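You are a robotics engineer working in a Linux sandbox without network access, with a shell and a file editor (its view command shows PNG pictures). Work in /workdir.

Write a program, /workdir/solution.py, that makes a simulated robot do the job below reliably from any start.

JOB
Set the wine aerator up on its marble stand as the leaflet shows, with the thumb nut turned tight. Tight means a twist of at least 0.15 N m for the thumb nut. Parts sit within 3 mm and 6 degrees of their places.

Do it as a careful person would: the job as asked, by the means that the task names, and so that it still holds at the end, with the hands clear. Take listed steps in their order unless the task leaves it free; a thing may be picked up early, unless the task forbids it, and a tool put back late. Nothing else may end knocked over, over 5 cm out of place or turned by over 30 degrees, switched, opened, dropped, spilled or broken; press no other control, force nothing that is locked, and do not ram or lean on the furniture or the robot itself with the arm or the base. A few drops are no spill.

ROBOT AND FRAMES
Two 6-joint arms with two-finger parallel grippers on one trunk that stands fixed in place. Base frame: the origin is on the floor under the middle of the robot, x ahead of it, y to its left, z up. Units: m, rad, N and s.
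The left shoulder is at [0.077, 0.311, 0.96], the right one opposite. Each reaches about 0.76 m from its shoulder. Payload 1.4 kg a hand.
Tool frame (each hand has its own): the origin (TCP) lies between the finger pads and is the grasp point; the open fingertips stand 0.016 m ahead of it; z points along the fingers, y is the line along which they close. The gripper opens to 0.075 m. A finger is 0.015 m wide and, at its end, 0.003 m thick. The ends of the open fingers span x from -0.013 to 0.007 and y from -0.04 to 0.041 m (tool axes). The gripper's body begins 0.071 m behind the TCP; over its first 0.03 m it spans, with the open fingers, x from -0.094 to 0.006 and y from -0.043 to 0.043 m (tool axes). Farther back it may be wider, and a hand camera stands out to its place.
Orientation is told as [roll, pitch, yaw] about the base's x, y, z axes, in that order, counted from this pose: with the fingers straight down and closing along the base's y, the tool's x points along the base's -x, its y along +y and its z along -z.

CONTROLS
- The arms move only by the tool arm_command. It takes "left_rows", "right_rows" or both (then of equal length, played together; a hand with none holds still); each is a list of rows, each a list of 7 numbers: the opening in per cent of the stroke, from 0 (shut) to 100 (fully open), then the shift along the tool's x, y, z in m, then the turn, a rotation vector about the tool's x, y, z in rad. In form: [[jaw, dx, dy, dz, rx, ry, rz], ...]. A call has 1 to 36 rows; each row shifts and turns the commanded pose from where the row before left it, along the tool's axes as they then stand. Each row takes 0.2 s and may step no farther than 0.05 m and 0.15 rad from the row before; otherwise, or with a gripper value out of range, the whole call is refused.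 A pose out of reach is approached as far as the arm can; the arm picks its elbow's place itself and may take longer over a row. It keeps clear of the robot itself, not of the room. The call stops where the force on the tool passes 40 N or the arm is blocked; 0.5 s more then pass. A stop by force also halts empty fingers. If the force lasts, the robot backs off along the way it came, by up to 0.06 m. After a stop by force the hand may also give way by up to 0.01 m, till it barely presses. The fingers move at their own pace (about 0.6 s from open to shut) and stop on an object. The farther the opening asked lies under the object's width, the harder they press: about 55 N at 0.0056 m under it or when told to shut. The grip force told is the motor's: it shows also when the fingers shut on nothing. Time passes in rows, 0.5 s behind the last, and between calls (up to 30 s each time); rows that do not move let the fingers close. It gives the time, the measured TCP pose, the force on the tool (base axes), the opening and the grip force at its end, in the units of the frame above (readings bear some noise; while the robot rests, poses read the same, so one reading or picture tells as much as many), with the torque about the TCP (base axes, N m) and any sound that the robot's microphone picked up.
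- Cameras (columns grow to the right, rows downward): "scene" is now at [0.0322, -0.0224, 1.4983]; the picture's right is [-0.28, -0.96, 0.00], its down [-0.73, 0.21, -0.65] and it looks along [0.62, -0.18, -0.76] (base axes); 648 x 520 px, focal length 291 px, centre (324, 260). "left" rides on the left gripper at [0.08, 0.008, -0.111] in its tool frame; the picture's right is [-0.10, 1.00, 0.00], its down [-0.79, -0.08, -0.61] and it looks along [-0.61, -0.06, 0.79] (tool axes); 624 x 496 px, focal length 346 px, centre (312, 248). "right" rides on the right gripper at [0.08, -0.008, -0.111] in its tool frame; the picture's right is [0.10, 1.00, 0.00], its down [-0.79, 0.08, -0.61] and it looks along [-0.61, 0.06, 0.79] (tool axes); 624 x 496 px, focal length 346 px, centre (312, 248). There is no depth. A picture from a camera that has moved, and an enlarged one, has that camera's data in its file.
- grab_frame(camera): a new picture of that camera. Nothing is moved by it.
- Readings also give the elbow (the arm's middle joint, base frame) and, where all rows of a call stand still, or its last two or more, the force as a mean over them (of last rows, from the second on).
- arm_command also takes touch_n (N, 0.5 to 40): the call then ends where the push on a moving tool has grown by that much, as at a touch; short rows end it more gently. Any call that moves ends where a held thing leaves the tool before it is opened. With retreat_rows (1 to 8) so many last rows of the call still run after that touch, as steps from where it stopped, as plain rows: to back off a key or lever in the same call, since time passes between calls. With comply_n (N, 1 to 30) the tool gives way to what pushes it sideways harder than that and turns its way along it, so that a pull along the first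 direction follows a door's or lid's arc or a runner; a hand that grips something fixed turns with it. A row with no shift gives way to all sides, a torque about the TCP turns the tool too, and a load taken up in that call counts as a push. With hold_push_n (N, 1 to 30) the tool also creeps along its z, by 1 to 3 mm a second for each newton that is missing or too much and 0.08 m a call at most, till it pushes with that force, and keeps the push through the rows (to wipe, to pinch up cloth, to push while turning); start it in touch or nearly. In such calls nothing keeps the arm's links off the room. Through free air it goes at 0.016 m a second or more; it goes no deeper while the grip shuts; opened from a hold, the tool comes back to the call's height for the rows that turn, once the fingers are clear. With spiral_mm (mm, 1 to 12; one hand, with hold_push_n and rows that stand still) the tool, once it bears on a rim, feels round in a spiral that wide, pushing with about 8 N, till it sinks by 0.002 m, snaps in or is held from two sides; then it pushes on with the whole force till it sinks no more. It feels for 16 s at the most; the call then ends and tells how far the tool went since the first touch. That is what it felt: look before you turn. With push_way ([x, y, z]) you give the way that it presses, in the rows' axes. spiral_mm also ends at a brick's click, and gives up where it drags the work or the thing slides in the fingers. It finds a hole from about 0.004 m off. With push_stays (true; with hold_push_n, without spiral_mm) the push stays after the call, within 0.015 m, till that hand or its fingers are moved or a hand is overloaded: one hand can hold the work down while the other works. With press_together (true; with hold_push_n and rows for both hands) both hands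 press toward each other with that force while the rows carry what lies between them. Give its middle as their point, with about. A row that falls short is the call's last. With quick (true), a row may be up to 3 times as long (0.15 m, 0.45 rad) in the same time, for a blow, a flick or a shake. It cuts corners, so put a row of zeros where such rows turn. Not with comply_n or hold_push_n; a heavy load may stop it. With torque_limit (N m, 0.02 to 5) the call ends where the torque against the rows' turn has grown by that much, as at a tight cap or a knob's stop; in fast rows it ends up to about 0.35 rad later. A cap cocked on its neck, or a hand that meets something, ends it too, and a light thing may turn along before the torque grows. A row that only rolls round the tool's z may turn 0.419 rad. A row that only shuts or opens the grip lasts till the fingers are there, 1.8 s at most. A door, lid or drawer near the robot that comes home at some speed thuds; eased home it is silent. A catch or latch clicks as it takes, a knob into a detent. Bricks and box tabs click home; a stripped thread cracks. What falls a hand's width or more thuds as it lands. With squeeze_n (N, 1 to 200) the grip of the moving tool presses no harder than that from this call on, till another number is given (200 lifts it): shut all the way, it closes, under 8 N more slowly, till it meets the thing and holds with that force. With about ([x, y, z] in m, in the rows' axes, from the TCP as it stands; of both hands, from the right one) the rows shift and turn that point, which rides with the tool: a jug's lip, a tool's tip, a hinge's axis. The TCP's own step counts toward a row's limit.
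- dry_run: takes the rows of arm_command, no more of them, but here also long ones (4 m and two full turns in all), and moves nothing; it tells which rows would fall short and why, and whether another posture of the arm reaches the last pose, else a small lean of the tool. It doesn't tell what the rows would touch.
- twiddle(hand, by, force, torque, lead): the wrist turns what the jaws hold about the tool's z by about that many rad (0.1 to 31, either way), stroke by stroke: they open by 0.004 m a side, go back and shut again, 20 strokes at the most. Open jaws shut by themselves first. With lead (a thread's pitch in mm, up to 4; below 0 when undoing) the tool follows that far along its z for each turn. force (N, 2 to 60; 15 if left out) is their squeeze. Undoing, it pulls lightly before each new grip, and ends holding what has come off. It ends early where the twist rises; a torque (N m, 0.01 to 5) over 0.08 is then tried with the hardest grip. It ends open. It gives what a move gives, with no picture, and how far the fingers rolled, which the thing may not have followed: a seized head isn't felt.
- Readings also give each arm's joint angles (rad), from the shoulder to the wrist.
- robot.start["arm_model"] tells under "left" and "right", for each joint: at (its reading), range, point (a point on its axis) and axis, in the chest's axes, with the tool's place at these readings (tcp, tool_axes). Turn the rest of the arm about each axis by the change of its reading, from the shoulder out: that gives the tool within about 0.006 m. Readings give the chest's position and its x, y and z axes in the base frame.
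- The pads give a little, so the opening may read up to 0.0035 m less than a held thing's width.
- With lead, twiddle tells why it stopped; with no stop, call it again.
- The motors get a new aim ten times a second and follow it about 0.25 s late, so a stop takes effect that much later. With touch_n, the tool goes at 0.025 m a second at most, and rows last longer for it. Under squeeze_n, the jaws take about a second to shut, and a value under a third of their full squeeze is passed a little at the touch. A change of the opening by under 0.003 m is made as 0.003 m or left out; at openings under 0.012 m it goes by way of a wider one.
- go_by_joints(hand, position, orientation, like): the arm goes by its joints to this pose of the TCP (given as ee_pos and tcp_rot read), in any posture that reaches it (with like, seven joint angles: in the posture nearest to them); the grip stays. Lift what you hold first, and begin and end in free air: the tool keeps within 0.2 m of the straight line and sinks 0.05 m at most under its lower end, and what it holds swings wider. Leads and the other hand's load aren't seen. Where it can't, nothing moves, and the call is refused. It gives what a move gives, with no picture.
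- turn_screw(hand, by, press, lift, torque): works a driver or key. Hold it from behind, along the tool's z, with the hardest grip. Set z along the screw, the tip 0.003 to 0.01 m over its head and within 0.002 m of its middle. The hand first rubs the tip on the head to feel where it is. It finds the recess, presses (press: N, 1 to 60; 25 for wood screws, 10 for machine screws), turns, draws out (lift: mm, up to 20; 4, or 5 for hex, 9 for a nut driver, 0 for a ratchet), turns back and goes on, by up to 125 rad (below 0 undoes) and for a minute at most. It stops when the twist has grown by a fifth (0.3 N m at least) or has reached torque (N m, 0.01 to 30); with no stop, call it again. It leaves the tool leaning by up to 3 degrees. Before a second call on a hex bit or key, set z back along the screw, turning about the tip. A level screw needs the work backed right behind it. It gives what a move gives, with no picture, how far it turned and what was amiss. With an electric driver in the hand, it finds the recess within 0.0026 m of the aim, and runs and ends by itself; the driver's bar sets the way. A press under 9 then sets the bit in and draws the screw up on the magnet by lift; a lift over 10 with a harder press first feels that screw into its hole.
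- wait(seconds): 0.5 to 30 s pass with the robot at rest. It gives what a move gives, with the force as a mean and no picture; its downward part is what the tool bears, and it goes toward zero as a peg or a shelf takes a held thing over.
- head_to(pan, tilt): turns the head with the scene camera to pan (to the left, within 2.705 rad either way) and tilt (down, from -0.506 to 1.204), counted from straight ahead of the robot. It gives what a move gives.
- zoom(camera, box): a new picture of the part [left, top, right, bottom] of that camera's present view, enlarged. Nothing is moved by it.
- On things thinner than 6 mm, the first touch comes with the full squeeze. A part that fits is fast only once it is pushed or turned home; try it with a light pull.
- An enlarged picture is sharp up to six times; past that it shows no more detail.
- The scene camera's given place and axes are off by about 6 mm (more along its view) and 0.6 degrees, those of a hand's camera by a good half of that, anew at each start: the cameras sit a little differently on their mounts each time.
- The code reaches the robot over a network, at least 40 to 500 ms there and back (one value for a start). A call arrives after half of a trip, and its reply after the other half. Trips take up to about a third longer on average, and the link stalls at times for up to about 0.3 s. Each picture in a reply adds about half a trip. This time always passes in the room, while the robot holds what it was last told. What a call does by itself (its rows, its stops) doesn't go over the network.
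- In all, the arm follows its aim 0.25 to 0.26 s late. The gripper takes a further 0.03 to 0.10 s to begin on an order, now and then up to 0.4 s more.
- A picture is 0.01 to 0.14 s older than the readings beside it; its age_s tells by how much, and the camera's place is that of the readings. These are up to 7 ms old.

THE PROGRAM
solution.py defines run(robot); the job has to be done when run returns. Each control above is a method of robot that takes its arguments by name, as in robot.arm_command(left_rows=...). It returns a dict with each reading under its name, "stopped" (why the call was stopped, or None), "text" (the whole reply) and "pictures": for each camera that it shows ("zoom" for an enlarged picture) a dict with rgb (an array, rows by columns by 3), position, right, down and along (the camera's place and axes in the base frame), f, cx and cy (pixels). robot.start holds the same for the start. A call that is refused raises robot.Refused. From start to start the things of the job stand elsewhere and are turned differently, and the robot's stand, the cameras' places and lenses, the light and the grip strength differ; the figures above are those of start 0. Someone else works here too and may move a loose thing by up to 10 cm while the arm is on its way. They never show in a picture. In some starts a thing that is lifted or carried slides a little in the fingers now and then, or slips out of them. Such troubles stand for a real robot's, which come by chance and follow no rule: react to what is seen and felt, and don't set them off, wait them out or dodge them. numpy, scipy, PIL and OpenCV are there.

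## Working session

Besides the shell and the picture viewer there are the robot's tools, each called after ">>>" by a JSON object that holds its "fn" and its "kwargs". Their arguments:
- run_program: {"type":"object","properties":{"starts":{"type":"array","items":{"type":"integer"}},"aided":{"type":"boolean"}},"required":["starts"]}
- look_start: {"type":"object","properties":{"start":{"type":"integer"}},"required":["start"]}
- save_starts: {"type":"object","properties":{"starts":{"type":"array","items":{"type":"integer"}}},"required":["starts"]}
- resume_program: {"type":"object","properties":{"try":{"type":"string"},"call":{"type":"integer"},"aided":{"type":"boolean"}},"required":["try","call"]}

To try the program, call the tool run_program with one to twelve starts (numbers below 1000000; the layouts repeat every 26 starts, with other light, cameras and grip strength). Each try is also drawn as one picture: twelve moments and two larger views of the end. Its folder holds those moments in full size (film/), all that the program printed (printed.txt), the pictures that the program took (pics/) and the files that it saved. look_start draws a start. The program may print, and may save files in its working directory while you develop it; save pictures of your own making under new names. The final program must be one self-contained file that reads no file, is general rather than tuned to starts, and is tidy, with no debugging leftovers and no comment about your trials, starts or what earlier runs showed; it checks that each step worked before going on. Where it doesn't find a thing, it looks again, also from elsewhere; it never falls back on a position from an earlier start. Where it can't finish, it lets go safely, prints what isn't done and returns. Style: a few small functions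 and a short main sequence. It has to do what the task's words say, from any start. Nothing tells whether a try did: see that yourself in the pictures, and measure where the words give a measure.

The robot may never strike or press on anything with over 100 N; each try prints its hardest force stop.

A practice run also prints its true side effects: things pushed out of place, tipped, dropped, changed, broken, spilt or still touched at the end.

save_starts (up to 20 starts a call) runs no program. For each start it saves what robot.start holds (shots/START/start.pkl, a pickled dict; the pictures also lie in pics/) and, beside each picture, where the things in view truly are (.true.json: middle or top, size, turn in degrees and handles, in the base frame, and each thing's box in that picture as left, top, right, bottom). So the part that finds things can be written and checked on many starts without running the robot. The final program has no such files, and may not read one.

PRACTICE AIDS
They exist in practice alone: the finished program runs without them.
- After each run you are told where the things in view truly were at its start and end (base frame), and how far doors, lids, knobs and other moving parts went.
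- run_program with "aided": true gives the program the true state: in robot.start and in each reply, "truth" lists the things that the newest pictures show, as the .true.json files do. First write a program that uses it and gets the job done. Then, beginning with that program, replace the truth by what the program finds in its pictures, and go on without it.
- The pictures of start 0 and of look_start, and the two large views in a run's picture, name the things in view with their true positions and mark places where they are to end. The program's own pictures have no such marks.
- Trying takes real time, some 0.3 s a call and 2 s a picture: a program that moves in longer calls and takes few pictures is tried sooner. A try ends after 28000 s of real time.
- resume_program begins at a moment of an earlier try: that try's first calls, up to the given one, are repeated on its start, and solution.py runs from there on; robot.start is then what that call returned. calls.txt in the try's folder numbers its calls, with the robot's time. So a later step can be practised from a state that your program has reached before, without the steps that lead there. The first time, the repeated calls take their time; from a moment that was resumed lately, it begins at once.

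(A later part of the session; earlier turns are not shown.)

```bash
cd /workdir && cat seeing.py
```

```text
from arms import *


class Head:
    """The scene camera; the first fits settle how it sits on its mount."""

    ZOOM, side = 6, 'scene'

    def __init__(self, robot):
        self.robot, self.mount, self.unsure = robot, np.eye(4), 1

    def aim(self, pan, tilt):
        self.robot.head_to(pan=pan, tilt=tilt)
        self.lens = self.robot.grab_frame(camera='scene')['pictures']['scene']
        self.pose = camera_pose(self.lens)

    def sway(self):
        return Play(self.pose[:3, 3], 0.006 * self.unsure, 0.01 * self.unsure)

    def learn(self, play):
        self.mount = inv(self.pose) @ play.motion() @ self.pose @ self.mount


def shoot(eye, points=None, margin=0.):
    """A view from a camera, enlarged round the points if there are any."""
    if points is None:
        picture = eye.robot.grab_frame(camera=eye.side)['pictures'][eye.side]
    else:
        lens = View(eye.lens, eye.pose @ eye.mount)
        u = lens.project((points[:, None] + margin * np.r_[np.eye(3), -np.eye(3)]).reshape(-1, 3)).clip(0, lens.size)
        half = lens.size / 2 * max((np.ptp(u, axis=0) / lens.size).max(), 1 / eye.ZOOM)
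        middle = np.clip((u.min(0) + u.max(0)) / 2, half, lens.size - half)
        picture = eye.robot.zoom(camera=eye.side, box=np.r_[middle - half, middle + half].tolist())['pictures']['zoom']
    if isinstance(eye, Hand):
        eye.reading = camera_pose(picture) @ inv(eye.told_mount)
    return View(picture, eye.pose @ eye.mount)


class Look:
    """A picture, and the poses of the camera and of the things that fit it best; a covered part is left as it is."""

    STILL = (0.0005, 0.005)

    def __init__(self, cell, eye, view, doubts):
        self.eye, self.view, self.sway = eye, view, eye.sway()
        self.covered = [part for part in cell.parts if part in doubts and not part.parent
                        and Outline(view, part, cell.seen, 100, False).bare < 0.2]
        self.doubts = {thing: doubt for thing, doubt in doubts.items() if thing not in self.covered}
        view.plays, self.bodies, plays = [self.sway], {}, {eye: [self.sway]}
        for thing in cell.seen:
            plays[thing] = [*plays.get(thing.parent, []), thing.play(*self.doubts.get(thing, self.STILL))]
            self.bodies[thing] = Body(thing.shape, thing.pose, *plays[thing])
        self.grippers = {hand: [Body(piece.shape, piece.pose, *plays.get(hand, [])) for piece in hand.gripper]
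                         for hand in cell.hands}
        self.scene = [*self.bodies.values(), *sum(self.grippers.values(), [])]

    def family(self, thing):
        """The bodies of a thing and of all that rides on it."""
        return [body for body in self.bodies.values() if self.bodies[thing].plays[-1] in body.plays]

    def seek(self):
        """Searches for the camera's own pose by all that it sees, then for each thing that is in doubt."""
        if self.sway.scale.any():
            search([self.view], list(self.bodies.values()), self.sway, self.scene)
        for thing, body in self.bodies.items():
            if thing in self.doubts:
                search([self.view], self.family(thing), body.plays[-1], self.scene)

    def fit(self, *more):
        """Fits everything together; gives the things in doubt that the picture does not show."""
        self.found = refine([self.view], [*self.bodies.values(), *more], self.scene)
        missed = [thing for thing in self.doubts
                  if share([o for o in self.found if o.body in self.family(thing)]) < (0.5 if thing.ROCKS else 0.4)]
        return missed + self.covered * int(share(self.found) < 0.5)

    def accept(self):
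        self.eye.learn(self.sway)
        for thing, body in self.bodies.items():
            if thing in self.doubts:
                thing.put(body.pose, thing.parent)
        return self


def examine(cell, eye, doubts, points=None):
    """Measures things, each with its expected shift and turn, and looks more widely if one is not there."""
    points = np.concatenate([thing.hull for thing in doubts]) if points is None else points
    for scale in (1, 3):
        wider = {thing: np.multiply(doubt, scale) for thing, doubt in doubts.items()}
        look = Look(cell, eye, shoot(eye, points, 0.004 + 10 * max(shift for shift, _ in wider.values())), wider)
        look.seek()
        if not (missed := look.fit()):
            return look.accept()
    raise Mishap(f'the {missed[0].name} is not where it was')


def likelihood(pose):
    """Things mostly stand upright."""
    return 1 - min(0.12, 0.4 * norm(pose[:2, 2]))


def sightings(view, shape, attitudes, spot, half):
    """Scores and poses at which a shape, slid about a spot in each attitude, fits the picture best."""
    step = np.clip(shape.span * 0.03, 0.002, 0.006)
    slides = np.mgrid[-half[0]:half[0]:step, -half[1]:half[1]:step, :1].reshape(3, -1).T @ spot[:3, :3].T
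    shifts = (slides @ view.pose[:3, :3]).astype(np.float32)
    tolerance, found = 1.2 * step * view.f / norm((inv(view.pose) @ spot)[:3, 3]), []
    for attitude in attitudes:
        o = Outline(view, Body(shape, spot @ attitude), (), 50, False)
        points = carry(inv(view.pose), o.points).astype(np.float32) + shifts[:, None]
        score = o.score(view.centre.astype(np.float32) + view.f * points[..., :2] / points[..., 2:], tolerance)
        for _ in range(3):
            k = score.argmax()
            found.append((score[k] / (o.weight.sum() + 1e-6) * likelihood(attitude), view, frame(slides[k]) @ spot @ attitude))
            score[norm(slides - slides[k], axis=1) < 0.025] = 0
    return found


def best_fit(thing, found, others, count=7):
    """Fits the most promising sightings; gives the best share of edges, less if mostly hidden, and its pose."""
    tried, best = [], (0, None)
    for _, view, pose in sorted(found, key=lambda item: -item[0]):
        if any(norm(offset(pose, old) * np.repeat([100, 4], 3)) < 1 for old in tried):
            continue
        tried.append(pose)
        play = Play(carry(pose, thing.shape.middle), (.003, .003, .002 * thing.ROCKS), (.15 * thing.ROCKS, .15 * thing.ROCKS, .06))
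        body = Body(thing.shape, pose, play)
        search([view], [body], play, others, 1000)
        if outline := refine([view], [body], others):
            seen = share(outline) * min(1, outline[0].bare / 0.35) * likelihood(body.pose)
            best = max(best, (seen, body.pose), key=lambda item: item[0])
        if len(tried) == count or best[0] > 0.85:
            break
    return best


def study(cell, hand, part):
    """Finds how a part lies that may lean far or have slid in the fingers, by fitting it from many sides."""
    view, play, found = shoot(hand, part.hull, 0.02), part.play(0.004, 0.35), []
    for play.x in (np.zeros(6), *RNG.normal(size=(40, 6))):
        found.append((0, view, part.spun(play.motion() @ part.pose)))
    seen, pose = best_fit(part, found, [*(thing for thing in cell.seen if thing is not part), *hand.gripper], 20)
    note('study', part.name, seen, pose)  # dev
    if seen < 0.55:
        raise Mishap(f'the {part.name} is not where it was')
    part.put(pose, part.parent)
```

```bash
cd /workdir && cat arms.py
```

```text
from parts import *

JOINTS = [0, 1, 3, 4, 5, 6]
WORK = np.array([0.5, 0, 0.85])


def pointing(yaw, tilt):
    """The tool's rotation with the fingers tilted from straight down toward a compass direction."""
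    return turn(np.multiply.outer(yaw, UP)) @ turn(np.multiply.outer(tilt, (0, -1, 0))) @ np.diag([-1., 1, -1])


def angle(axis, a, b):
    """The turn about an axis that leads from direction a to direction b."""
    return np.arctan2(np.cross(a, b) @ axis, (a * b).sum(-1) - (a @ axis) * (b @ axis))


class Arm:
    """An arm's kinematics, for one posture or many: a swivel, three parallel hinges and a two-joint wrist."""

    def __init__(self, start, side):
        model = start['arm_model'][side]
        chest = frame(start['chest position'], np.transpose(start['chest axes']))
        self.zero, self.limits = np.array(model['at'])[JOINTS], np.array(model['range'])[JOINTS].T
        self.points = carry(chest, model['point'])[JOINTS]
        self.axes = unit(np.array(model['axis'])[JOINTS] @ chest[:3, :3].T)
        self.tool = chest @ frame(model['tcp'], Rotation.from_matrix(np.transpose(model['tool_axes'])).as_matrix())
        self.wrist = self.points[5] + self.axes[5] * ((self.points[4] - self.points[5]) @ self.axes[5])

    def links(self, q):
        motions = [np.eye(4)]
        for point, axis, change in zip(self.points, self.axes, np.moveaxis(q - self.zero, -1, 0)):
            motions.append(motions[-1] @ about(point, np.multiply.outer(change, axis)))
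        return motions[1:]

    def pose(self, q):
        return self.links(q)[-1] @ self.tool

    def jacobian(self, q):
        links = self.links(q)
        axes = np.array([T[:3, :3] @ axis for T, axis in zip(links, self.axes)])
        levers = self.pose(q)[:3, 3] - [carry(T, point) for T, point in zip(links, self.points)]
        return np.c_[np.cross(axes, levers), axes].T

    def solve(self, T):
        """The joint angles for tool poses; a pose that is too far off gets a straight elbow."""
        (swivel, hinge, _, _, nod, roll), (foot, shoulder, elbow, carpus, _, _) = self.axes, self.points
        turned = lambda axis, by: turn(np.multiply.outer(by, axis))
        M = T @ inv(self.tool)
        d1 = angle(swivel, self.wrist - foot, carry(M, self.wrist) - foot)
        M = about(foot, np.multiply.outer(-d1, swivel)) @ M
        way, level = M[..., :3, :3] @ roll, np.cross(hinge, nod)
        level *= np.sign(level @ roll)
        d5 = angle(nod, roll, level) + np.arcsin(np.clip(way @ np.cross(nod, level), -1, 1))
        pitch = angle(hinge, turned(nod, d5) @ roll, way)
        d6 = angle(roll, nod, inv(turned(hinge, pitch) @ turned(nod, d5)) @ M[..., :3, :3] @ nod)
        reach = carry(M, self.wrist) + turned(hinge, pitch) @ (carpus - self.wrist) - shoulder
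        upper, fore = elbow - shoulder, carpus - elbow
        bend = ((reach ** 2).sum(-1) - upper @ upper - fore @ fore) / (2 * norm(upper) * norm(fore))
        d3 = np.arccos(np.clip(bend, -1, 1)) - angle(hinge, upper, fore)
        d2 = angle(hinge, upper + turned(hinge, d3) @ fore, reach)
        q = self.zero + np.stack([d1, d2, d3, pitch - d2 - d3, d5, d6], -1)
        middle = self.limits.mean(0)
        return middle + (q - middle + np.pi) % (2 * np.pi) - np.pi

    def slack(self, q):
        """How far the postures keep from the joints' limits and from a straight elbow."""
        return np.minimum(q - self.limits[0] - [0, 0, .5, 0, 0, 0], self.limits[1] - q).min(-1)


class Mishap(Exception):
    """A step did not go as planned."""


class Thing:
    """A shape at a pose, which may ride on another thing or on a hand."""

    ROCKS = False

    def __init__(self, name, shape, parent=None, local=None):
        self.name, self.shape, self.parent, self.local = name, shape, parent, local

    @property
    def pose(self):
        return self.local if self.parent is None else self.parent.pose @ self.local

    @property
    def middle(self):
        return carry(self.pose, self.shape.middle)

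    @property
    def hull(self):
        return carry(self.pose, self.shape.hull)

    def put(self, pose, parent=None):
        self.parent, self.local = parent, pose if parent is None else inv(parent.pose) @ pose

    def distance(self, points):
        return self.shape.distance(carry(inv(self.pose), points))

    def play(self, shift, twist):
        """How it may have moved by about so much, as far as what it rests on allows."""
        return Play(self.middle, (shift, shift, 0), (0, 0, twist))

    def attitudes(self):
        """The ways in which it may rest."""
        return [np.eye(4)]


class Hand:
    """An arm and its gripper, moved in true poses: a Kalman filter learns how these differ from the readings."""

    ZOOM = 3
    # The expected errors of the six joints and of the arm's place and attitude, and how they drift with travel.
    ERRORS = np.repeat([0.035, 0.008, 0.012], [6, 3, 3])
    DRIFT = np.repeat([0.004, 0.0005, 0.001], [6, 3, 3])

    def __init__(self, robot, side):
        self.robot, self.side, self.arm = robot, side, Arm(robot.start, side)
        self.errors, self.doubt = np.zeros(12), np.diag(self.ERRORS ** 2)
        self.jaw, self.load, self.calibrated = 100., None, False
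        self.misses, self.strikes = [], 0
        self.read(robot.start)
        self.lens = robot.start['pictures'][side]
        self.told_mount = self.mount = inv(self.reading) @ camera_pose(self.lens)
        self.looked_from, self.aim = self.q, self.pose

    def read(self, reply):
        rotation = Rotation.from_euler('xyz', reply[self.side + '_tcp_rot']).as_matrix() @ pointing(0, 0)
        self.reading, self.gap = frame(reply[self.side + '_ee_pos'], rotation), reply[self.side + '_finger_gap']

    @property
    def footing(self):
        return frame(self.errors[6:9]) @ about(WORK, self.errors[9:])

    @property
    def q(self):
        return self.arm.solve(self.reading) + self.errors[:6]

    @property
    def pose(self):
        return self.footing @ self.arm.pose(self.q)

    @property
    def gripper(self):
        return [Thing('gripper', shape, self, frame((0, side * self.gap / 2, 0))) for side, shape in (*FINGERS.items(), (0, PALM))]

    def joints(self, poses):
        return self.arm.solve(inv(self.footing) @ poses)

    def sway(self):
        """The play that the tool's true pose has now."""
        travel, self.looked_from = min(norm(self.q - self.looked_from), 2), self.q
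        self.doubt = self.doubt + np.diag(self.DRIFT ** 2) * (travel + 0.02)
        play = Play(self.pose[:3, 3])
        H = np.c_[self.arm.jacobian(self.q), np.eye(6)]
        H[:3, 9:] = np.cross(np.eye(3), play.pivot - WORK).T
        play.scale = np.linalg.cholesky(H @ self.doubt @ H.T)
        self.gain = self.doubt @ H.T @ inv(play.scale).T
        return play

    def learn(self, play):
        self.errors = self.errors + self.gain @ play.x
        self.doubt = self.doubt - self.gain @ (np.eye(6) - play.doubt) @ self.gain.T

    def balls(self, q, gap, loaded=False):
        """Middles and radii of balls that enclose the arm, in each of many postures."""
        links = [self.footing @ T for T in self.arm.links(q)]
        elbow, carpus = (carry(links[k], self.arm.points[k]) for k in (2, 3))
        forearm = elbow[..., None, :] + np.linspace(0, 1, 5)[:, None] * (carpus - elbow)[..., None, :]
        motor = carry(links[3], [1.4 * self.arm.points[4] - 0.4 * self.arm.wrist])
        finger = FINGER_POINTS + [0, gap / 2, 0]
        load = carry(self.load.local, self.load.shape.hull) if loaded and self.load else np.zeros((0, 3))
        points = np.r_[finger, finger * [1, -1, 1], load]
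        middles = np.concatenate([forearm, motor, carry(links[-1] @ self.arm.tool, np.r_[BALLS[:, :3], points])], -2)
        return middles, np.r_[[0.055] * 5, 0.043, BALLS[:, 3], np.zeros(len(points))]

    def clearances(self, q, gap, obstacles, loaded=False):
        """How far the arm keeps from each obstacle (first axis) in each posture."""
        middles, radii = self.balls(q, gap, loaded)
        return np.array([(thing.distance(middles) - radii).min(-1) for thing in obstacles])

    def distance(self, points):
        middles, radii = self.balls(self.q, self.gap)
        middles, radii = np.r_[middles[radii > 0], [self.pose[:3, 3]]], np.r_[radii[radii > 0], self.gap / 2 + 0.01]
        squares = (points ** 2).sum(-1, keepdims=True) - 2 * points @ middles.T + (middles ** 2).sum(-1)
        return (np.sqrt(squares.clip(0)) - radii).min(-1)

    def command(self, moves, **options):
        """Plays motions of the tool as rows; returns why they were stopped, if so."""
        rows = np.c_[np.full(len(moves), self.jaw), moves[:, :3, 3], rotvec(moves)].tolist()
        for k in range(0, len(rows), 36):
            try:
                reply = self.robot.arm_command(**{self.side + '_rows': rows[k:k + 36]}, **options)
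            except self.robot.Refused as refusal:
                raise Mishap(refusal)
            self.read(reply)
            if reply['stopped']:
                return reply['stopped']

    def follow(self, postures, step, **options):
        """Goes through the postures in rows of about the step's length, and backs off if the tool is held up."""
        q, self.aim = np.r_[[self.q], postures] - self.errors[:6], self.footing @ self.arm.pose(postures[-1])
        T = self.arm.pose(q)
        moves = inv(T[:-1]) @ T[1:]
        effort = np.r_[0, np.maximum(norm(moves[:, :3, 3], axis=1), norm(rotvec(moves), axis=1) / 4).cumsum()]
        marks = np.linspace(0, effort[-1], 2 + int(effort[-1] / step))
        T = self.arm.pose(np.transpose([np.interp(marks, effort, joint) for joint in q.T]))
        moves = inv(T[:-1]) @ T[1:]
        stopped, short = self.command(moves, **options), norm(offset(self.reading, T[-1])[:3])
        if not stopped and short > 0.02:
            self.command(inv(moves[::-1][:int(short / step) + 2]))
            raise Mishap('the arm has met something')
        return stopped

    def slide(self, goal, step=0.012, within=0.003, tries=2):
        """Goes in a straight line, and makes up for what the soft joints leave undone."""
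        for attempt in range(tries):
            left = offset(self.pose, goal)
            if norm(left[:3]) < within and norm(left[3:]) < 10 * within:
                break
            postures = self.joints(np.array([moved(self.pose, left * t) for t in np.linspace(.1, 1, 10)]))
            if self.arm.slack(postures[-1]) < -0.03:
                raise Mishap('a pose is out of reach')
            if why := self.follow(postures, step):
                raise Mishap(why)

    def wiggle(self, shift, radius):
        """Shifts the tool in small level circles, which lets a caught part slip into its seat."""
        t = np.linspace(0, 1, 40)[:, None]
        circles = radius * (6 * np.minimum(t, 1 - t)).clip(0, 1) * spin(5 * np.pi * t[:, 0])[:, :3, 0]
        if why := self.follow(self.joints(frame(circles + t * shift) @ self.pose), radius):
            raise Mishap(why)

    def travel(self, goal, obstacles):
        """Goes to a pose along a short curve in joint space that is bent away from the obstacles."""
        start, end, t = self.q, self.joints(goal), np.sin(np.linspace(0, np.pi / 2, 36))[:, None] ** 2
        ends = self.clearances(np.array([start, end]), self.gap, obstacles, True).min(0)
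        wanted = (ends + 0.06 * norm(end - start) * np.c_[t, 1 - t]).min(1).clip(None, 0.03)
        bends, least_slack = np.zeros((1, 2, 1, 6)), min(0.05, *self.arm.slack(np.array([start, end])))
        for spread in np.geomspace(0.25, 0.015, 9) * min(norm(end - start), 2):
            q = start + t * (end - start) + 3 * t * (1 - t) * ((1 - t) * bends[:, 0] + t * bends[:, 1])
            gaps = self.clearances(q, self.gap, obstacles, True).min(0)
            cost = (50 * (wanted - gaps).clip(0) + 20 * (least_slack - self.arm.slack(q)).clip(0)).sum(1)
            for path, weight in (q, 0.2), (self.arm.pose(q)[..., :3, 3], 2):
                cost += weight * norm(np.diff(path, axis=1), axis=2).sum(1)
            best = np.argsort(cost)[:5]
            if len(bends) == 1 and not self.load and (gaps >= wanted - 0.002).all():
                break
            bends = np.r_[bends[best[:1]], bends[RNG.choice(best, 60)] + RNG.normal(size=(60, 2, 1, 6)) * spread]
        note('    way', (gaps[best[0]] - wanted).min(), ends, len(q))  # dev
        if (gaps[best[0]] < np.minimum(wanted / 3, ends.min() - 0.001)).any():
            raise Mishap('there is no free way')
        if why := self.follow(q[best[0]], 0.03):
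            raise Mishap(why)

    def open_to(self, gap):
        """Sets the opening that the fingers take with the next move."""
        self.jaw = float(np.clip(gap / 0.075, 0, 1) * 100)

    def grip(self, gap, **options):
        self.open_to(gap)
        self.command(np.eye(4)[None], **options)

    @property
    def rest(self):
        """A pose close before the shoulder, out of the head's view of the work."""
        foot = self.arm.points[0]
        return frame(foot + [0.17, np.sign(foot[1]) * 0.03, 0.09], pointing(np.sign(foot[1]) * 0.18, 0.25))


def note(*a): pass  # dev
```

```bash
cd /workdir && cat cell.py
```

```text
from seeing import *

TABLE_HEIGHT = 0.77
PAD = np.array([-0.002, 0, 0.006])
YAWS, TILTS = np.radians(np.arange(0, 360, 15)), np.radians([15, 25, 33, 40, 47, 54, 62])
FLAT_TILTS = np.radians([72, 85, 100, -85, -70, -55, -40])
ALL_ROUND = spin(np.radians(np.arange(0, 360, 8)))


def lifted(pose, height):
    return frame(np.multiply.outer(height, UP)) @ pose


def backed(pose, length=0.055):
    return pose @ frame(np.multiply.outer(-length, UP))


def grasps(yaws, tilts, heights):
    """Tool poses with the pads on the z axis, by yaw and by kind."""
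    yaw, tilt, height = (grid.reshape(len(yaws), -1) for grid in np.meshgrid(yaws, tilts, heights, indexing='ij'))
    return lifted(frame(R=pointing(yaw, tilt)) @ frame(-PAD), height)


class Part(Thing):
    """A part with its place on a base, the heights at which it halts over and in its seat, its grips, and the tilt at
    which it rests if it can lie on its side (mm, N and degrees)."""

    ROCKS = True

    def __init__(self, name, shape, base, place, over, inside, width, heights, squeeze=30, side=None):
        super().__init__(name, shape)
        self.base, self.place = base, frame(np.divide(place, 1000))
        self.over, self.inside = np.divide(over, 1000), np.divide(inside, 1000)
        self.width, self.opening, self.squeeze = width / 1000, min(width + 22, 75) / 1000, squeeze
        self.round, self.rise, self.thread = shape is not RING_ARM, max(self.over[0] + 0.011, 0.03), self.inside[-1]
        tilts = np.r_[TILTS, FLAT_TILTS] if side else TILTS
        self.grasps = grasps(YAWS if self.round else YAWS[::6], tilts, np.divide(heights, 1000))
        self.rests = [shape.resting(np.radians(tilt)) for tilt in ((0, side) if side else (0,))]

    @property
    def home(self):
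        return self.base.pose @ self.place

    @property
    def mounted(self):
        return self.parent is self.base

    def play(self, shift, twist):
        if isinstance(self.parent, Hand):
            tool = self.parent.pose
            return Play(tool[:3, 3], shift * np.array([1, .5, 1]), twist * np.array([.3, 1, .3]), tool[:3, :3])
        if self.mounted:
            return Play(self.pose[:3, 3], shift * np.array([.3, .3, 1]), twist)
        return Play(self.middle, shift * np.array([1, 1, .5]), twist)

    def attitudes(self):
        if not self.round:
            return ALL_ROUND @ self.rests[0]
        leaning = spin(YAWS[::4]) @ about(self.shape.middle, (0, 0.45, 0))
        return [np.eye(4), *leaning, *(turned @ lying for lying in self.rests[1:] for turned in ALL_ROUND)]

    def spun(self, pose):
        """A pose, turned about the part's axis to come nearest to its present one if it is round."""
        return pose @ spin(angle(UP, np.eye(3)[0], (inv(pose) @ self.pose)[:3, 0])) if self.round else pose


def block(name, x, y, z, parent=None, turned=np.eye(4)):
    """A box to keep out of, by its bounds in mm."""
    shape = Shape(sweep([(0, 0), (0, 1)], half=(1, 1), sides=4))
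    shape.blocks = np.array([[0, np.ptp(x) / 2, np.ptp(y) / 2, 0, *z]]) / 1000
    return Thing(name, shape, parent, turned @ frame((np.mean(x) / 1000, np.mean(y) / 1000, 0)))


class Cell:
    """The robot's head and hands, and all that is known of the things on the table."""

    def __init__(self, robot):
        self.head, self.hands = Head(robot), [Hand(robot, side) for side in ('left', 'right')]
        self.board, self.stand, self.holder = Thing('board', BOARD), Thing('stand', STAND), Thing('holder', HOLDER)
        self.cup = Part('drip cup', CUP, self.stand, (25, 0, 20), [9], [0], 57, [20.3])
        self.ring_arm = Part('ring arm', RING_ARM, self.stand, (-50, 0, 190), [35, 23], [13, 0], 26, [16.2, 23.2], 50)
        self.nut = Part('thumb nut', NUT, self.stand, (-50, 0, 210), [15], [7], 28, [16.7, 19.7], side=82)
        self.aerator = Part('aerator', AERATOR, self.ring_arm, (75, 0, -52), [64, 24], [11, 0], 52.6, [78.7], side=71)
        self.sieve = Part('sieve', SIEVE, self.aerator, (0, 0, 86), [18], [8, 0], 53, [28.2])
        self.parts = [self.cup, self.ring_arm, self.nut, self.aerator, self.sieve]
        self.threaded = self.tight = False
        self.room = [block('table', (-900, 900), (-900, 900), (-500, -9), self.board),
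                     block('leaflet', (-900, 900), (0, 900), (-100, 600), self.board,
                           frame((0, 0.105, -0.009), turn((-0.62, 0, 0)))),
                     block('shelf', (-900, 900), (280, 900), (0, 1200), self.board),
                     block('trunk', (-300, 165), (-430, 430), (0, 855)),
                     *(block('shoulder', (-50, 110), (y - 75, y + 75), (0, 985)) for y in (-311, 311))]

    @property
    def seen(self):
        return [thing for thing in (self.board, self.stand, self.holder, *self.parts) if thing.local is not None]

    @property
    def missing(self):
        return [thing for thing in (self.holder, *self.parts) if thing.local is None]

    @property
    def last(self):
        return next((part for part in self.parts[::-1] if part.mounted), None)

    @property
    def next(self):
        return next((part for part in self.parts if not part.mounted), None)

    def other(self, hand):
        return self.hands[hand is self.hands[0]]

    def obstacles(self, hand, *but):
        return [thing for thing in (*self.seen, *self.room, self.other(hand))
                if thing is not hand.load and thing not in but]


# ---------------------------------------------------------------- finding things

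def waiting_pose(cell, hand):
    """Where a hand is out of the head's view of the work: at rest, or with a load over the board's end."""
    if not hand.load:
        return hand.rest
    ends = cell.board.pose @ frame([(x, 0, 0.12) for x in (-0.27, 0.27)])
    poses = ends[np.argmin(norm(ends[:, :3, 3] - hand.rest[:3, 3], axis=1))] @ spin(YAWS) @ inv(hand.load.local)
    q = hand.joints(poses)
    room = hand.clearances(q, hand.gap, cell.obstacles(hand), True).min(0).clip(None, 0.03)
    return poses[np.argmax(100 * room + 10 * hand.arm.slack(q).clip(None, 0.3) - abs(q[:, 4] - np.pi / 2))]


def park(cell):
    for hand in cell.hands:
        if norm(offset(hand.pose, goal := waiting_pose(cell, hand))) > 0.1:
            unknown = [block('work', (380, 900), (-900, 900), (0, 1050)), cell.other(hand)]
            hand.travel(goal, unknown if cell.board.local is None else cell.obstacles(hand))


def vantages(cell, hand, point):
    """The free poses, from the easiest on, in which a hand's camera looks down on a point."""
    poses = frame(point + 0.19 * UP, pointing(YAWS, np.radians(30)))
    poses[:, :2, 3] -= 0.17 * unit(poses[:, :2, 2])
    q = hand.joints(poses)
    room, slack = hand.clearances(q, hand.gap, cell.obstacles(hand)).min(0), hand.arm.slack(q)
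    order = np.argsort(abs(q[:, 4] - np.pi / 2) - 20 * room.clip(None, 0.05) - 5 * slack.clip(None, 0.2))
    return [poses[k] for k in order if room[k] > 0.015 and slack[k] > 0.02]


def calibrate(cell, hand):
    """Shows the stand to a hand's camera, to learn how the arm and the camera differ from what they tell."""
    for pose in vantages(cell, hand, cell.stand.pose[:3, 3])[:3]:
        hand.travel(pose, cell.obstacles(hand))
        view = shoot(hand)
        look = Look(cell, hand, view, {cell.stand: Look.STILL})
        look.seek()
        look.fit()
        mount, fingers = Play(view.guess[:3, 3], (.0015, .0015, .004), .004, view.guess[:3, :3]), look.grippers[hand][:2]
        view.plays.append(mount)
        search([view], fingers, mount, look.scene)
        if not look.fit(*fingers):
            hand.mount, hand.calibrated = inv(hand.pose) @ mount.motion() @ view.guess, True
            return look.accept()
    raise Mishap('the hand camera does not see the stand')


def go_to(cell, hand, pose):
    """Takes a hand to a pose at the work, with the other hand out of its way."""
    if norm(offset(cell.other(hand).pose, cell.other(hand).rest)) > 0.1:
        park(cell)
    if not hand.calibrated:
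        calibrate(cell, hand)
    hand.travel(pose, cell.obstacles(hand))


def region(spot, half, height):
    return carry(spot, [(x * half[0], y * half[1], z) for x in (-1, 1) for y in (-1, 1) for z in (0, height)])


def find_stand(cell):
    """Searches the table for the stand: straight ahead, and then to either side."""
    for pan in (0., -0.6, 0.6):
        cell.head.aim(pan, 0.95)
        spot = spin(pan) @ frame((0.47, 0, TABLE_HEIGHT))
        view = shoot(cell.head, region(spot, (.25, .35), .03))
        seen, pose = best_fit(cell.stand, sightings(view, STAND, ALL_ROUND, spot, (.22, .3)), [])
        note('found stand', seen, pose)  # dev
        if seen > 0.5:
            cell.stand.put(pose)
            return examine(cell, cell.head, {cell.stand: (0.003, 0.03)})
    raise Mishap('the stand is not to be seen')


def survey(cell):
    """Finds the stand and the board under it, and sets the head's camera by them."""
    find_stand(cell)
    spot, yaws = frame(cell.stand.pose[:3, 3]), spin(np.radians(np.arange(-180, 0, 2)))
    view = shoot(cell.head, region(spot, (.25, .3), 0))
    seen, pose = best_fit(cell.board, sightings(view, BOARD, yaws, spot, (.15, .15)), [cell.stand])
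    note('found board', seen, pose)  # dev
    if seen < 0.5:
        raise Mishap('the board is not to be seen')
    cell.board.put(pose)
    examine(cell, cell.head, {cell.board: (0.003, 0.01), cell.stand: (0.003, 0.02)})
    cell.head.unsure = 0


def in_the_open(cell, thing, view, found):
    """Those sightings of a thing in a view that lie neither in nor wholly behind another one."""
    poses, others = np.array([pose for *_, pose in found]), [other for other in cell.seen if other is not cell.board]
    inside = np.min([other.distance(carry(poses, thing.shape.middle)) for other in others], 0) < 0.002
    points = carry(poses, thing.shape.points[::len(thing.shape.points) // 12])
    behind = hidden(view, points.reshape(-1, 3), others).reshape(len(poses), -1).mean(1) > 0.7
    return [f for f, covered in zip(found, inside | behind) if not covered]


def find_things(cell, eye, spots, half=(.1, .15), sure=0.57):
    """Searches round some spots, in enlarged pictures, for what is missing, and takes the surest finds first."""
    views = [shoot(eye, region(spot, np.add(half, (.035, .01)), .04)) for spot in spots if cell.missing]
    found = {thing: {view: sightings(view, thing.shape, thing.attitudes(), spot, half) for view, spot in zip(views, spots)}
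             for thing in cell.missing}
    while cell.missing:
        fits = {thing: best_fit(thing, [f for item in found[thing].items() for f in in_the_open(cell, thing, *item)], cell.seen)
                for thing in cell.missing}
        surest = max(fits, key=lambda thing: (fits[thing][0] > sure) * fits[thing][0] * thing.shape.span)
        note('found', surest.name, *fits[surest])  # dev
        if fits[surest][0] <= sure:
            return
        surest.put(fits[surest][1])


def scout(cell):
    """Searches the board with the hands' cameras for what the head does not see."""
    for x, hand in product((0.17, -0.17, 0), cell.hands):
        spot = cell.board.pose @ frame((x, 0, 0))
        for pose in RNG.permutation(vantages(cell, hand, spot[:3, 3])[:9])[:2]:
            if cell.missing:
                go_to(cell, hand, pose)
                with suppress(Mishap):
                    examine(cell, hand, {cell.board: Look.STILL})
                find_things(cell, hand, [spot], (.1, .11), 0.7)


def check_seat(part):
    """Makes sure that a part, as just measured, sits in its place; gives the height at which it stands over it."""
    off = offset(part.spun(part.home), part.pose)
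    note('  seat', part.name, off)  # dev
    seated = norm(off[:2]) < 0.003 and -0.004 < off[2] < part.thread + 0.004 and norm(off[3:]) < 0.1
    part.put(part.pose, part.base if seated else None)
    if not seated:
        raise Mishap(f'the {part.name} does not sit in its place')
    height = np.clip(off[2], 0, 1.3 * part.thread)
    part.local = lifted(part.place, height) if part.round else frame(part.place[:3, 3], part.local[:3, :3])
    return height


def review(cell, thing):
    """Measures a loose thing or the part last placed anew from the head, and forgets it if it is not there."""
    try:
        examine(cell, cell.head, {thing: (0.003, 0.03)})
    except Mishap:
        thing.parent = thing.local = None
        return
    if thing in (cell.last, cell.next):
        with suppress(Mishap):
            check_seat(thing)


def take_stock(cell):
    """Checks from the head where everything is, and searches for what has gone."""
    park(cell)
    if cell.board.local is None:
        survey(cell)
    try:
        examine(cell, cell.head, {cell.stand: (0.003, 0.03)})
    except Mishap:
        find_stand(cell)
    if any(hand.load for hand in cell.hands):
        return
    for thing in cell.seen[2:]:
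        if thing.parent is None or thing is cell.last and not (thing is cell.nut and cell.threaded):
            review(cell, thing)
    find_things(cell, cell.head, [cell.board.pose @ frame((x, -0.03, 0)) for x in (-.285, -.095, .095, .285)])
    find_things(cell, cell.head, [lifted(cell.stand.pose, 0.02)], (.08, .052))
    if (part := cell.next) in cell.missing:
        part.put(part.home, part.base)
        review(cell, part)
    scout(cell)
```

```bash
cd /workdir && cat job.py
```

```text
from cell import *

TWIST, PITCH = 0.32, 0.00125


# ---------------------------------------------------------------- choosing grasps

def blindness(cell, hand, part, poses):
    """The share of the camera's lines of sight to a part that other things cut off, at and before tool poses."""
    starts = np.outer([-.3, 0, .3], (0, part.width, 0))[:, None, None]
    eyes = hand.mount[:3, 3] - np.outer([0, 0.055], UP)
    sight = carry(poses, (starts + (eyes[:, None] - starts) * np.linspace(.2, .9, 8)[:, None]).reshape(-1, 3))
    free = np.min([thing.distance(sight) for thing in cell.seen[1:] if thing is not part], 0)
    return np.exp(-free.reshape(-1, 6, 8).min(2) / 0.006).mean(1)


def rate(cell, hand, part, poses, rise):
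    """The cost of gripping or releasing at tool poses: by room, view, nearness to a miss, posture and reach."""
    ways = np.array([poses, backed(poses, .02), backed(poses), lifted(poses, rise / 2), lifted(poses, rise + .01)])
    q, obstacles = hand.joints(ways), cell.obstacles(hand, part, cell.other(hand))
    slack, cost = hand.arm.slack(q).min(0), np.full(poses.shape[:-2], np.inf)
    near = slack > 0.04
    gaps = hand.clearances(q[:, near], part.opening, obstacles)
    cost[near] = np.where(gaps.min((0, 1)) > 0.0005, np.exp(-gaps / 0.007).max(1).sum(0), np.inf)
    cost[near] += 1.5 * blindness(cell, hand, part, poses[near]) ** 2
    cost += sum(np.exp(-norm((poses - miss) * [2, 2, 2, 10], axis=(-2, -1)) ** 2) for miss in hand.misses)
    cost += (0.68 + poses[..., 2, 2]).clip(0) + 0.1 * abs(q[0, ..., 4] - np.pi / 2) + 0.1 * abs(q[0, ..., 5])
    return cost + np.exp(-slack / 0.15)


def rate_grasps(cell, hand, part, pose):
    """The cost of each of a part's grasps when it is at a pose."""
    return rate(cell, hand, part, pose @ part.grasps, part.rise)


def at_best_turn(part, cost):
    """The cost of grasps when a round part is free to turn about its axis."""
    return cost.min(0) if part.round else cost


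def free_spots(cell, part):
    """Poses in which a part could be set down on the board, clear of the other things; the aerator stands in its holder."""
    spots = frame(RNG.uniform([-.22, -.07, 0], [.22, .06, 0], (4000, 3))) @ spin(RNG.uniform(0, 2 * np.pi, 4000))
    spots = spots @ RNG.choice(part.rests[part is cell.aerator:], 4000)
    spots = cell.board.pose @ spots[(abs(carry(spots, part.shape.hull)[..., :2]) < [.247, .097]).all((1, 2))]
    room = [thing.distance(carry(spots, part.shape.hull)).min(1) for thing in cell.seen[1:] if thing is not part]
    spots = spots[np.min(room, 0) > 0.02][:60]
    return np.r_[lifted(cell.holder.pose, [0.003]), spots] if part is cell.aerator and cell.holder in cell.seen else spots


def plan(cell, part):
    """The best hand and grasp for taking a part to its place, and the spot for a new grasp on the way if it needs one."""
    takes = {hand: rate_grasps(cell, hand, part, part.pose) for hand in cell.hands}
    blind = np.where(part.grasps[..., 2, 0] > 0, np.inf, 0)
    gives = {hand: at_best_turn(part, rate_grasps(cell, hand, part, part.home)) + blind for hand in cell.hands}
    options = [(takes[hand] + gives[hand], hand, None) for hand in cell.hands]
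    if min(cost.min() for cost, *_ in options) > 5:
        for spot in free_spots(cell, part):
            there = {hand: rate_grasps(cell, hand, part, spot) for hand in cell.hands}
            onward = min((there[hand] + gives[hand]).min() for hand in cell.hands)
            options += [(takes[hand] + at_best_turn(part, there[hand]) + onward, hand, spot) for hand in cell.hands]
    cost, hand, spot = min(options, key=lambda option: option[0].min())
    if not np.isfinite(cost.min()):
        raise Mishap(f'the {part.name} cannot be gripped where it lies')
    note('plan', part.name, hand.side, cost.min(), np.unravel_index(cost.argmin(), cost.shape), spot is not None)  # dev
    return hand, part.grasps.reshape(-1, 4, 4)[cost.argmin()], spot


def best_target(cell, hand, part, targets):
    """Of some poses, each turned about its axis if the held part is round, the one at which it is best set down."""
    targets = (targets[..., None, :, :] @ spin(YAWS if part.round else YAWS[:1])).reshape(-1, 4, 4)
    cost = rate(cell, hand, part, targets @ inv(part.local), part.rise) - 3 * targets[:, 2, 2]
    if not np.isfinite(cost).any():
        raise Mishap(f'the {part.name} does not lie well in the hand')
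    return targets[cost.argmin()]


def stroke_of(cell, hand):
    """The grasps on the seated nut along the longest clockwise stroke that a hand can make."""
    post = cell.nut.home
    facing = angle(UP, post[:3, 0], post[:3, 3] - hand.arm.points[0])
    kinds = grasps(facing + np.radians(np.arange(70, -71, -5)), np.radians([33, 40, 47, 54]), [0.0176])
    fine = (rate(cell, hand, cell.nut, post @ kinds, 0.01) < 2.5) & (hand.arm.slack(hand.joints(post @ kinds)) > 0.2)
    runs = [run for k in range(kinds.shape[1])
            for run in np.split(kinds[:, k], 1 + np.flatnonzero(np.diff(fine[:, k])))[int(~fine[0, k])::2]]
    return max(runs, key=len, default=[])


# ---------------------------------------------------------------- handling

def approach(cell, hand, part, grasp):
    """Takes a hand, with open fingers, to a little way before a grasp."""
    hand.open_to(part.opening if hand.calibrated else 0.075)
    go_to(cell, hand, backed(part.pose @ grasp))
    hand.open_to(part.opening)


def measure(cell, hand, part, shift, twist):
    """Measures a loose or held part with a hand's camera, and with more care if it leans or has moved."""
    with suppress(Mishap):
        if examine(cell, hand, {part: (shift, twist)}).covered or part is hand.load or likelihood(part.pose) > 0.96:
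            return
    study(cell, hand, part)
    examine(cell, hand, {part: (0.002, 0.03)})


def pick(cell, part):
    """Takes a part up; gives the hand, and the spot for a new grasp if it needs one."""
    if part.local is None:
        raise Mishap(f'the {part.name} is not to be seen')
    hand, grasp, spot = plan(cell, part)
    for _ in range(3):
        approach(cell, hand, part, grasp)
        measure(cell, hand, part, 0.007, 0.15)
        near = norm(offset(hand.pose, backed(part.pose @ grasp)) * np.repeat([30, 3], 3)) < 1
        if near and rate(cell, hand, part, part.pose @ grasp[None], part.rise)[0] < 5:
            break
        hand, grasp, spot = plan(cell, part)
    for length in (0.04, 0.012):
        hand.slide(backed(part.pose @ grasp, length), within=0.002)
        examine(cell, hand, {part: (0.0015, 0.03)})
    hand.slide(part.pose @ grasp, 0.006, 0.001)
    hand.grip(0, squeeze_n=part.squeeze)
    note('gripped', hand.gap)  # dev
    if abs(hand.gap - part.width) > 0.005:
        hand.grip(part.opening)
        raise Mishap(f'the fingers missed the {part.name}')
    part.put(part.pose, hand)
    hand.load, hand.strikes = part, 0
    hand.slide(lifted(hand.pose, part.rise), tries=1)
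    return hand, spot


def align(cell, hand, part, shift=0.001):
    """Measures the held part against its base; gives the tool pose that has it in its place."""
    doubts = {part.base: (0.0007, 0.01), cell.stand: (shift, 5 * shift), part: (0.001, 0.03)}
    examine(cell, hand, doubts, np.r_[part.hull, carry(part.home, part.shape.hull)])
    goal = part.spun(part.home) @ inv(part.local)
    note('  left', offset(part.pose, goal @ part.local))  # dev
    return goal


def bring(cell, hand, part):
    """Brings a held part to just over the mouth of its seat; gives the tool pose that has it in its place."""
    hand.travel(lifted(best_target(cell, hand, part, part.home), part.rise + 0.01) @ inv(part.local), cell.obstacles(hand))
    goal = align(cell, hand, part, 0.003)
    for height in part.over:
        for _ in range(3):
            hand.slide(lifted(goal, height), 0.006, 0, 1)
            goal = align(cell, hand, part)
            left = offset(part.pose, lifted(goal, height) @ part.local)
            if norm(left * [1, 1, .3, .04, .04, .04]) < (0.0012 if height == part.over[-1] else 0.002):
                break
    return goal


def insert(cell, hand, part, goal):
    """Lowers a part into its seat step by step, and wiggles it where it catches."""
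    for height in part.inside:
        hand.slide(lifted(goal, height), 0.004, 0, 1)
        for attempt in range(5):
            goal = align(cell, hand, part)
            left = offset(part.pose, lifted(goal, height) @ part.local)
            if norm(left[:2]) > 0.0045 or norm(left[3:]) > 0.1:
                raise Mishap(f'the {part.name} has caught on its seat')
            if left[2] > -0.002 - 0.0003 * attempt:
                break
            if attempt == 4:
                raise Mishap(f'the {part.name} does not go in')
            hand.wiggle((left[:3] * [.5, .5, 1]).clip(-0.001, 0.001), min(0.002 + 0.001 * attempt, -left[2]))


def release(hand, parent=None):
    part, hand.load = hand.load, None
    part.put(part.pose, parent)
    hand.grip(part.opening)
    hand.slide(backed(hand.pose), tries=1)


def set_down(cell, hand, spots):
    """Sets the held part down at the best of some spots."""
    part = hand.load
    target = best_target(cell, hand, part, spots)
    hand.travel(lifted(target, part.rise) @ inv(part.local), cell.obstacles(hand))
    for height in (0.4 * part.rise, 0):
        with suppress(Mishap):
            examine(cell, hand, {part: (0.001, 0.03)})
        hand.slide(lifted(part.spun(target), height) @ inv(part.local), 0.005, 0.002)
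    release(hand)


def mount(cell, part):
    """Takes a part to its place; sets it down instead if it needs a new grasp or this one has failed twice."""
    hand, spot = (part.parent, None) if part.parent in cell.hands else pick(cell, part)
    if hand.strikes > 1:
        return set_down(cell, hand, free_spots(cell, part))
    measure(cell, hand, part, 0.002, 0.05)
    if spot is not None:
        return set_down(cell, hand, spot)
    insert(cell, hand, part, bring(cell, hand, part))
    release(hand, part.base)
    examine(cell, hand, {cell.stand: (0.001, 0.005), part: (0.002, 0.03)}, part.hull)
    check_seat(part)
    for hand in cell.hands:
        hand.misses.clear()


def watch_nut(cell, hand, shift=0.001):
    """Measures the nut on its stud; gives the way that it has yet to go."""
    examine(cell, hand, {cell.stand: (shift, 5 * shift), cell.ring_arm: (0.0002, 0.01), cell.nut: (0.001, 0.005)},
            cell.nut.hull)
    return check_seat(cell.nut)


def turn_nut(cell, hand, stroke, step, twist):
    """Turns the nut along a stroke, pressing it down till its thread holds; tells whether it stood up to the twist."""
    for run_up in stroke[2], stroke[4]:
        hand.follow(hand.joints(cell.nut.pose @ run_up[None]), 0.025)
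    hand.grip(0, squeeze_n=200)
    sink = PITCH * np.arange(1, len(stroke) - 4) / 36 + (0 if cell.threaded else 0.004)
    stopped = hand.follow(hand.joints(lifted(cell.nut.pose @ stroke[5:], -sink)), step, torque_limit=twist)
    hand.grip(cell.nut.width + 0.012)
    return 'torque' in (stopped or '')


def tighten(cell):
    """Runs the nut down in quick strokes, and then turns it slowly till it has twice stood up to the full twist."""
    nut = cell.nut
    hand, stroke = max(((hand, stroke_of(cell, hand)) for hand in cell.hands), key=lambda option: len(option[1]))
    if len(stroke) < 10:
        raise Mishap('the thumb nut is out of reach')
    approach(cell, hand, nut, stroke[0])
    watch_nut(cell, hand, 0.003)
    hand.slide(backed(nut.pose @ stroke[0], 0.015))
    first, stops = watch_nut(cell, hand), 0
    note('stroke', hand.side, len(stroke), stroke[0])  # dev
    hand.slide(nut.pose @ stroke[0], 0.006)
    for _ in range(900 // (len(stroke) - 5)):
        firm = turn_nut(cell, hand, stroke[:14], 0.007, TWIST) if stops else turn_nut(cell, hand, stroke, 0.025, 0.25)
        height = watch_nut(cell, hand)
        cell.threaded |= height < min(first, nut.thread) - 0.0015
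        stops = stops + 1 if firm and height < 0.001 else 0
        if stops == 3:
            cell.tight, cell.ring_arm.local = True, cell.ring_arm.place
            return hand.slide(backed(hand.pose), tries=1)
        reached = np.argmin(norm(rotvec(inv(hand.pose) @ nut.pose @ stroke), axis=1))
        if why := hand.follow(hand.joints(nut.pose @ stroke[reached::-1]), 0.033):
            raise Mishap(why)
        watch_nut(cell, hand)
    raise Mishap('the thumb nut does not get tight')


def withdraw(cell, hand):
    """Takes a hand clear of the work after a mishap, with what it still holds, and notes where it was bound."""
    part, hand.strikes = hand.load, hand.strikes + 1
    hand.misses.append(hand.aim)
    hand.command(np.eye(4)[None])
    if part and abs(hand.gap - part.width) > 0.008:
        part.parent = part.local = hand.load = None
    if hand.load:
        off = offset(part.home, part.pose)
        if norm(off[:2]) < 0.02 and off[2] < part.rise:
            hand.slide(lifted(hand.pose, part.rise - off[2]), 0.006)
    elif norm(offset(hand.pose, hand.rest)) > 0.1:
        if hand.jaw == 0:
            hand.grip(hand.gap + 0.015)
        for goal in (backed(hand.pose, 0.04), lifted(backed(hand.pose, 0.04), 0.04)):
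            if hand.arm.slack(hand.joints(goal)) > 0:
                hand.slide(goal, tries=1)


# ---------------------------------------------------------------- the job

def undone(cell):
    """The steps that are left, in the leaflet's order."""
    steps = [(f'place the {part.name}', not part.mounted, partial(mount, cell, part)) for part in cell.parts]
    steps.insert(3, ('tighten the thumb nut', not cell.tight, partial(tighten, cell)))
    return [(words, step) for words, left, step in steps if left]


def advance(cell):
    """Checks the work and does the next step; tells whether it has found the job done."""
    take_stock(cell)
    checkpoint(cell)  # dev
    for _, step in (steps := undone(cell))[:1]:
        step()
    return not steps


def let_go(cell):
    """Sets down what a hand still holds, and takes both hands clear."""
    for hand in cell.hands:
        if hand.load:
            set_down(cell, hand, free_spots(cell, hand.load))
    park(cell)
    return True


def attempt(cell, action):
    """Gives what an action gives, or takes the hands clear if it fails."""
    try:
        return action(cell)
    except (Mishap, cell.head.robot.Refused, np.linalg.LinAlgError) as mishap:
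        print('A step failed:', mishap)
        note('MISHAP', mishap)  # dev
        for hand in cell.hands:
            with suppress(Mishap):
                withdraw(cell, hand)


def run(robot):
    cell = Cell(robot)
    for _ in range(30):
        if attempt(cell, advance):
            return
        if len(cell.hands[0].misses) >= 9:
            break
    any(attempt(cell, let_go) for _ in range(3))
    print('Not done:', ', '.join(words for words, _ in undone(cell)) or 'the last check')


def checkpoint(cell): pass  # dev
```

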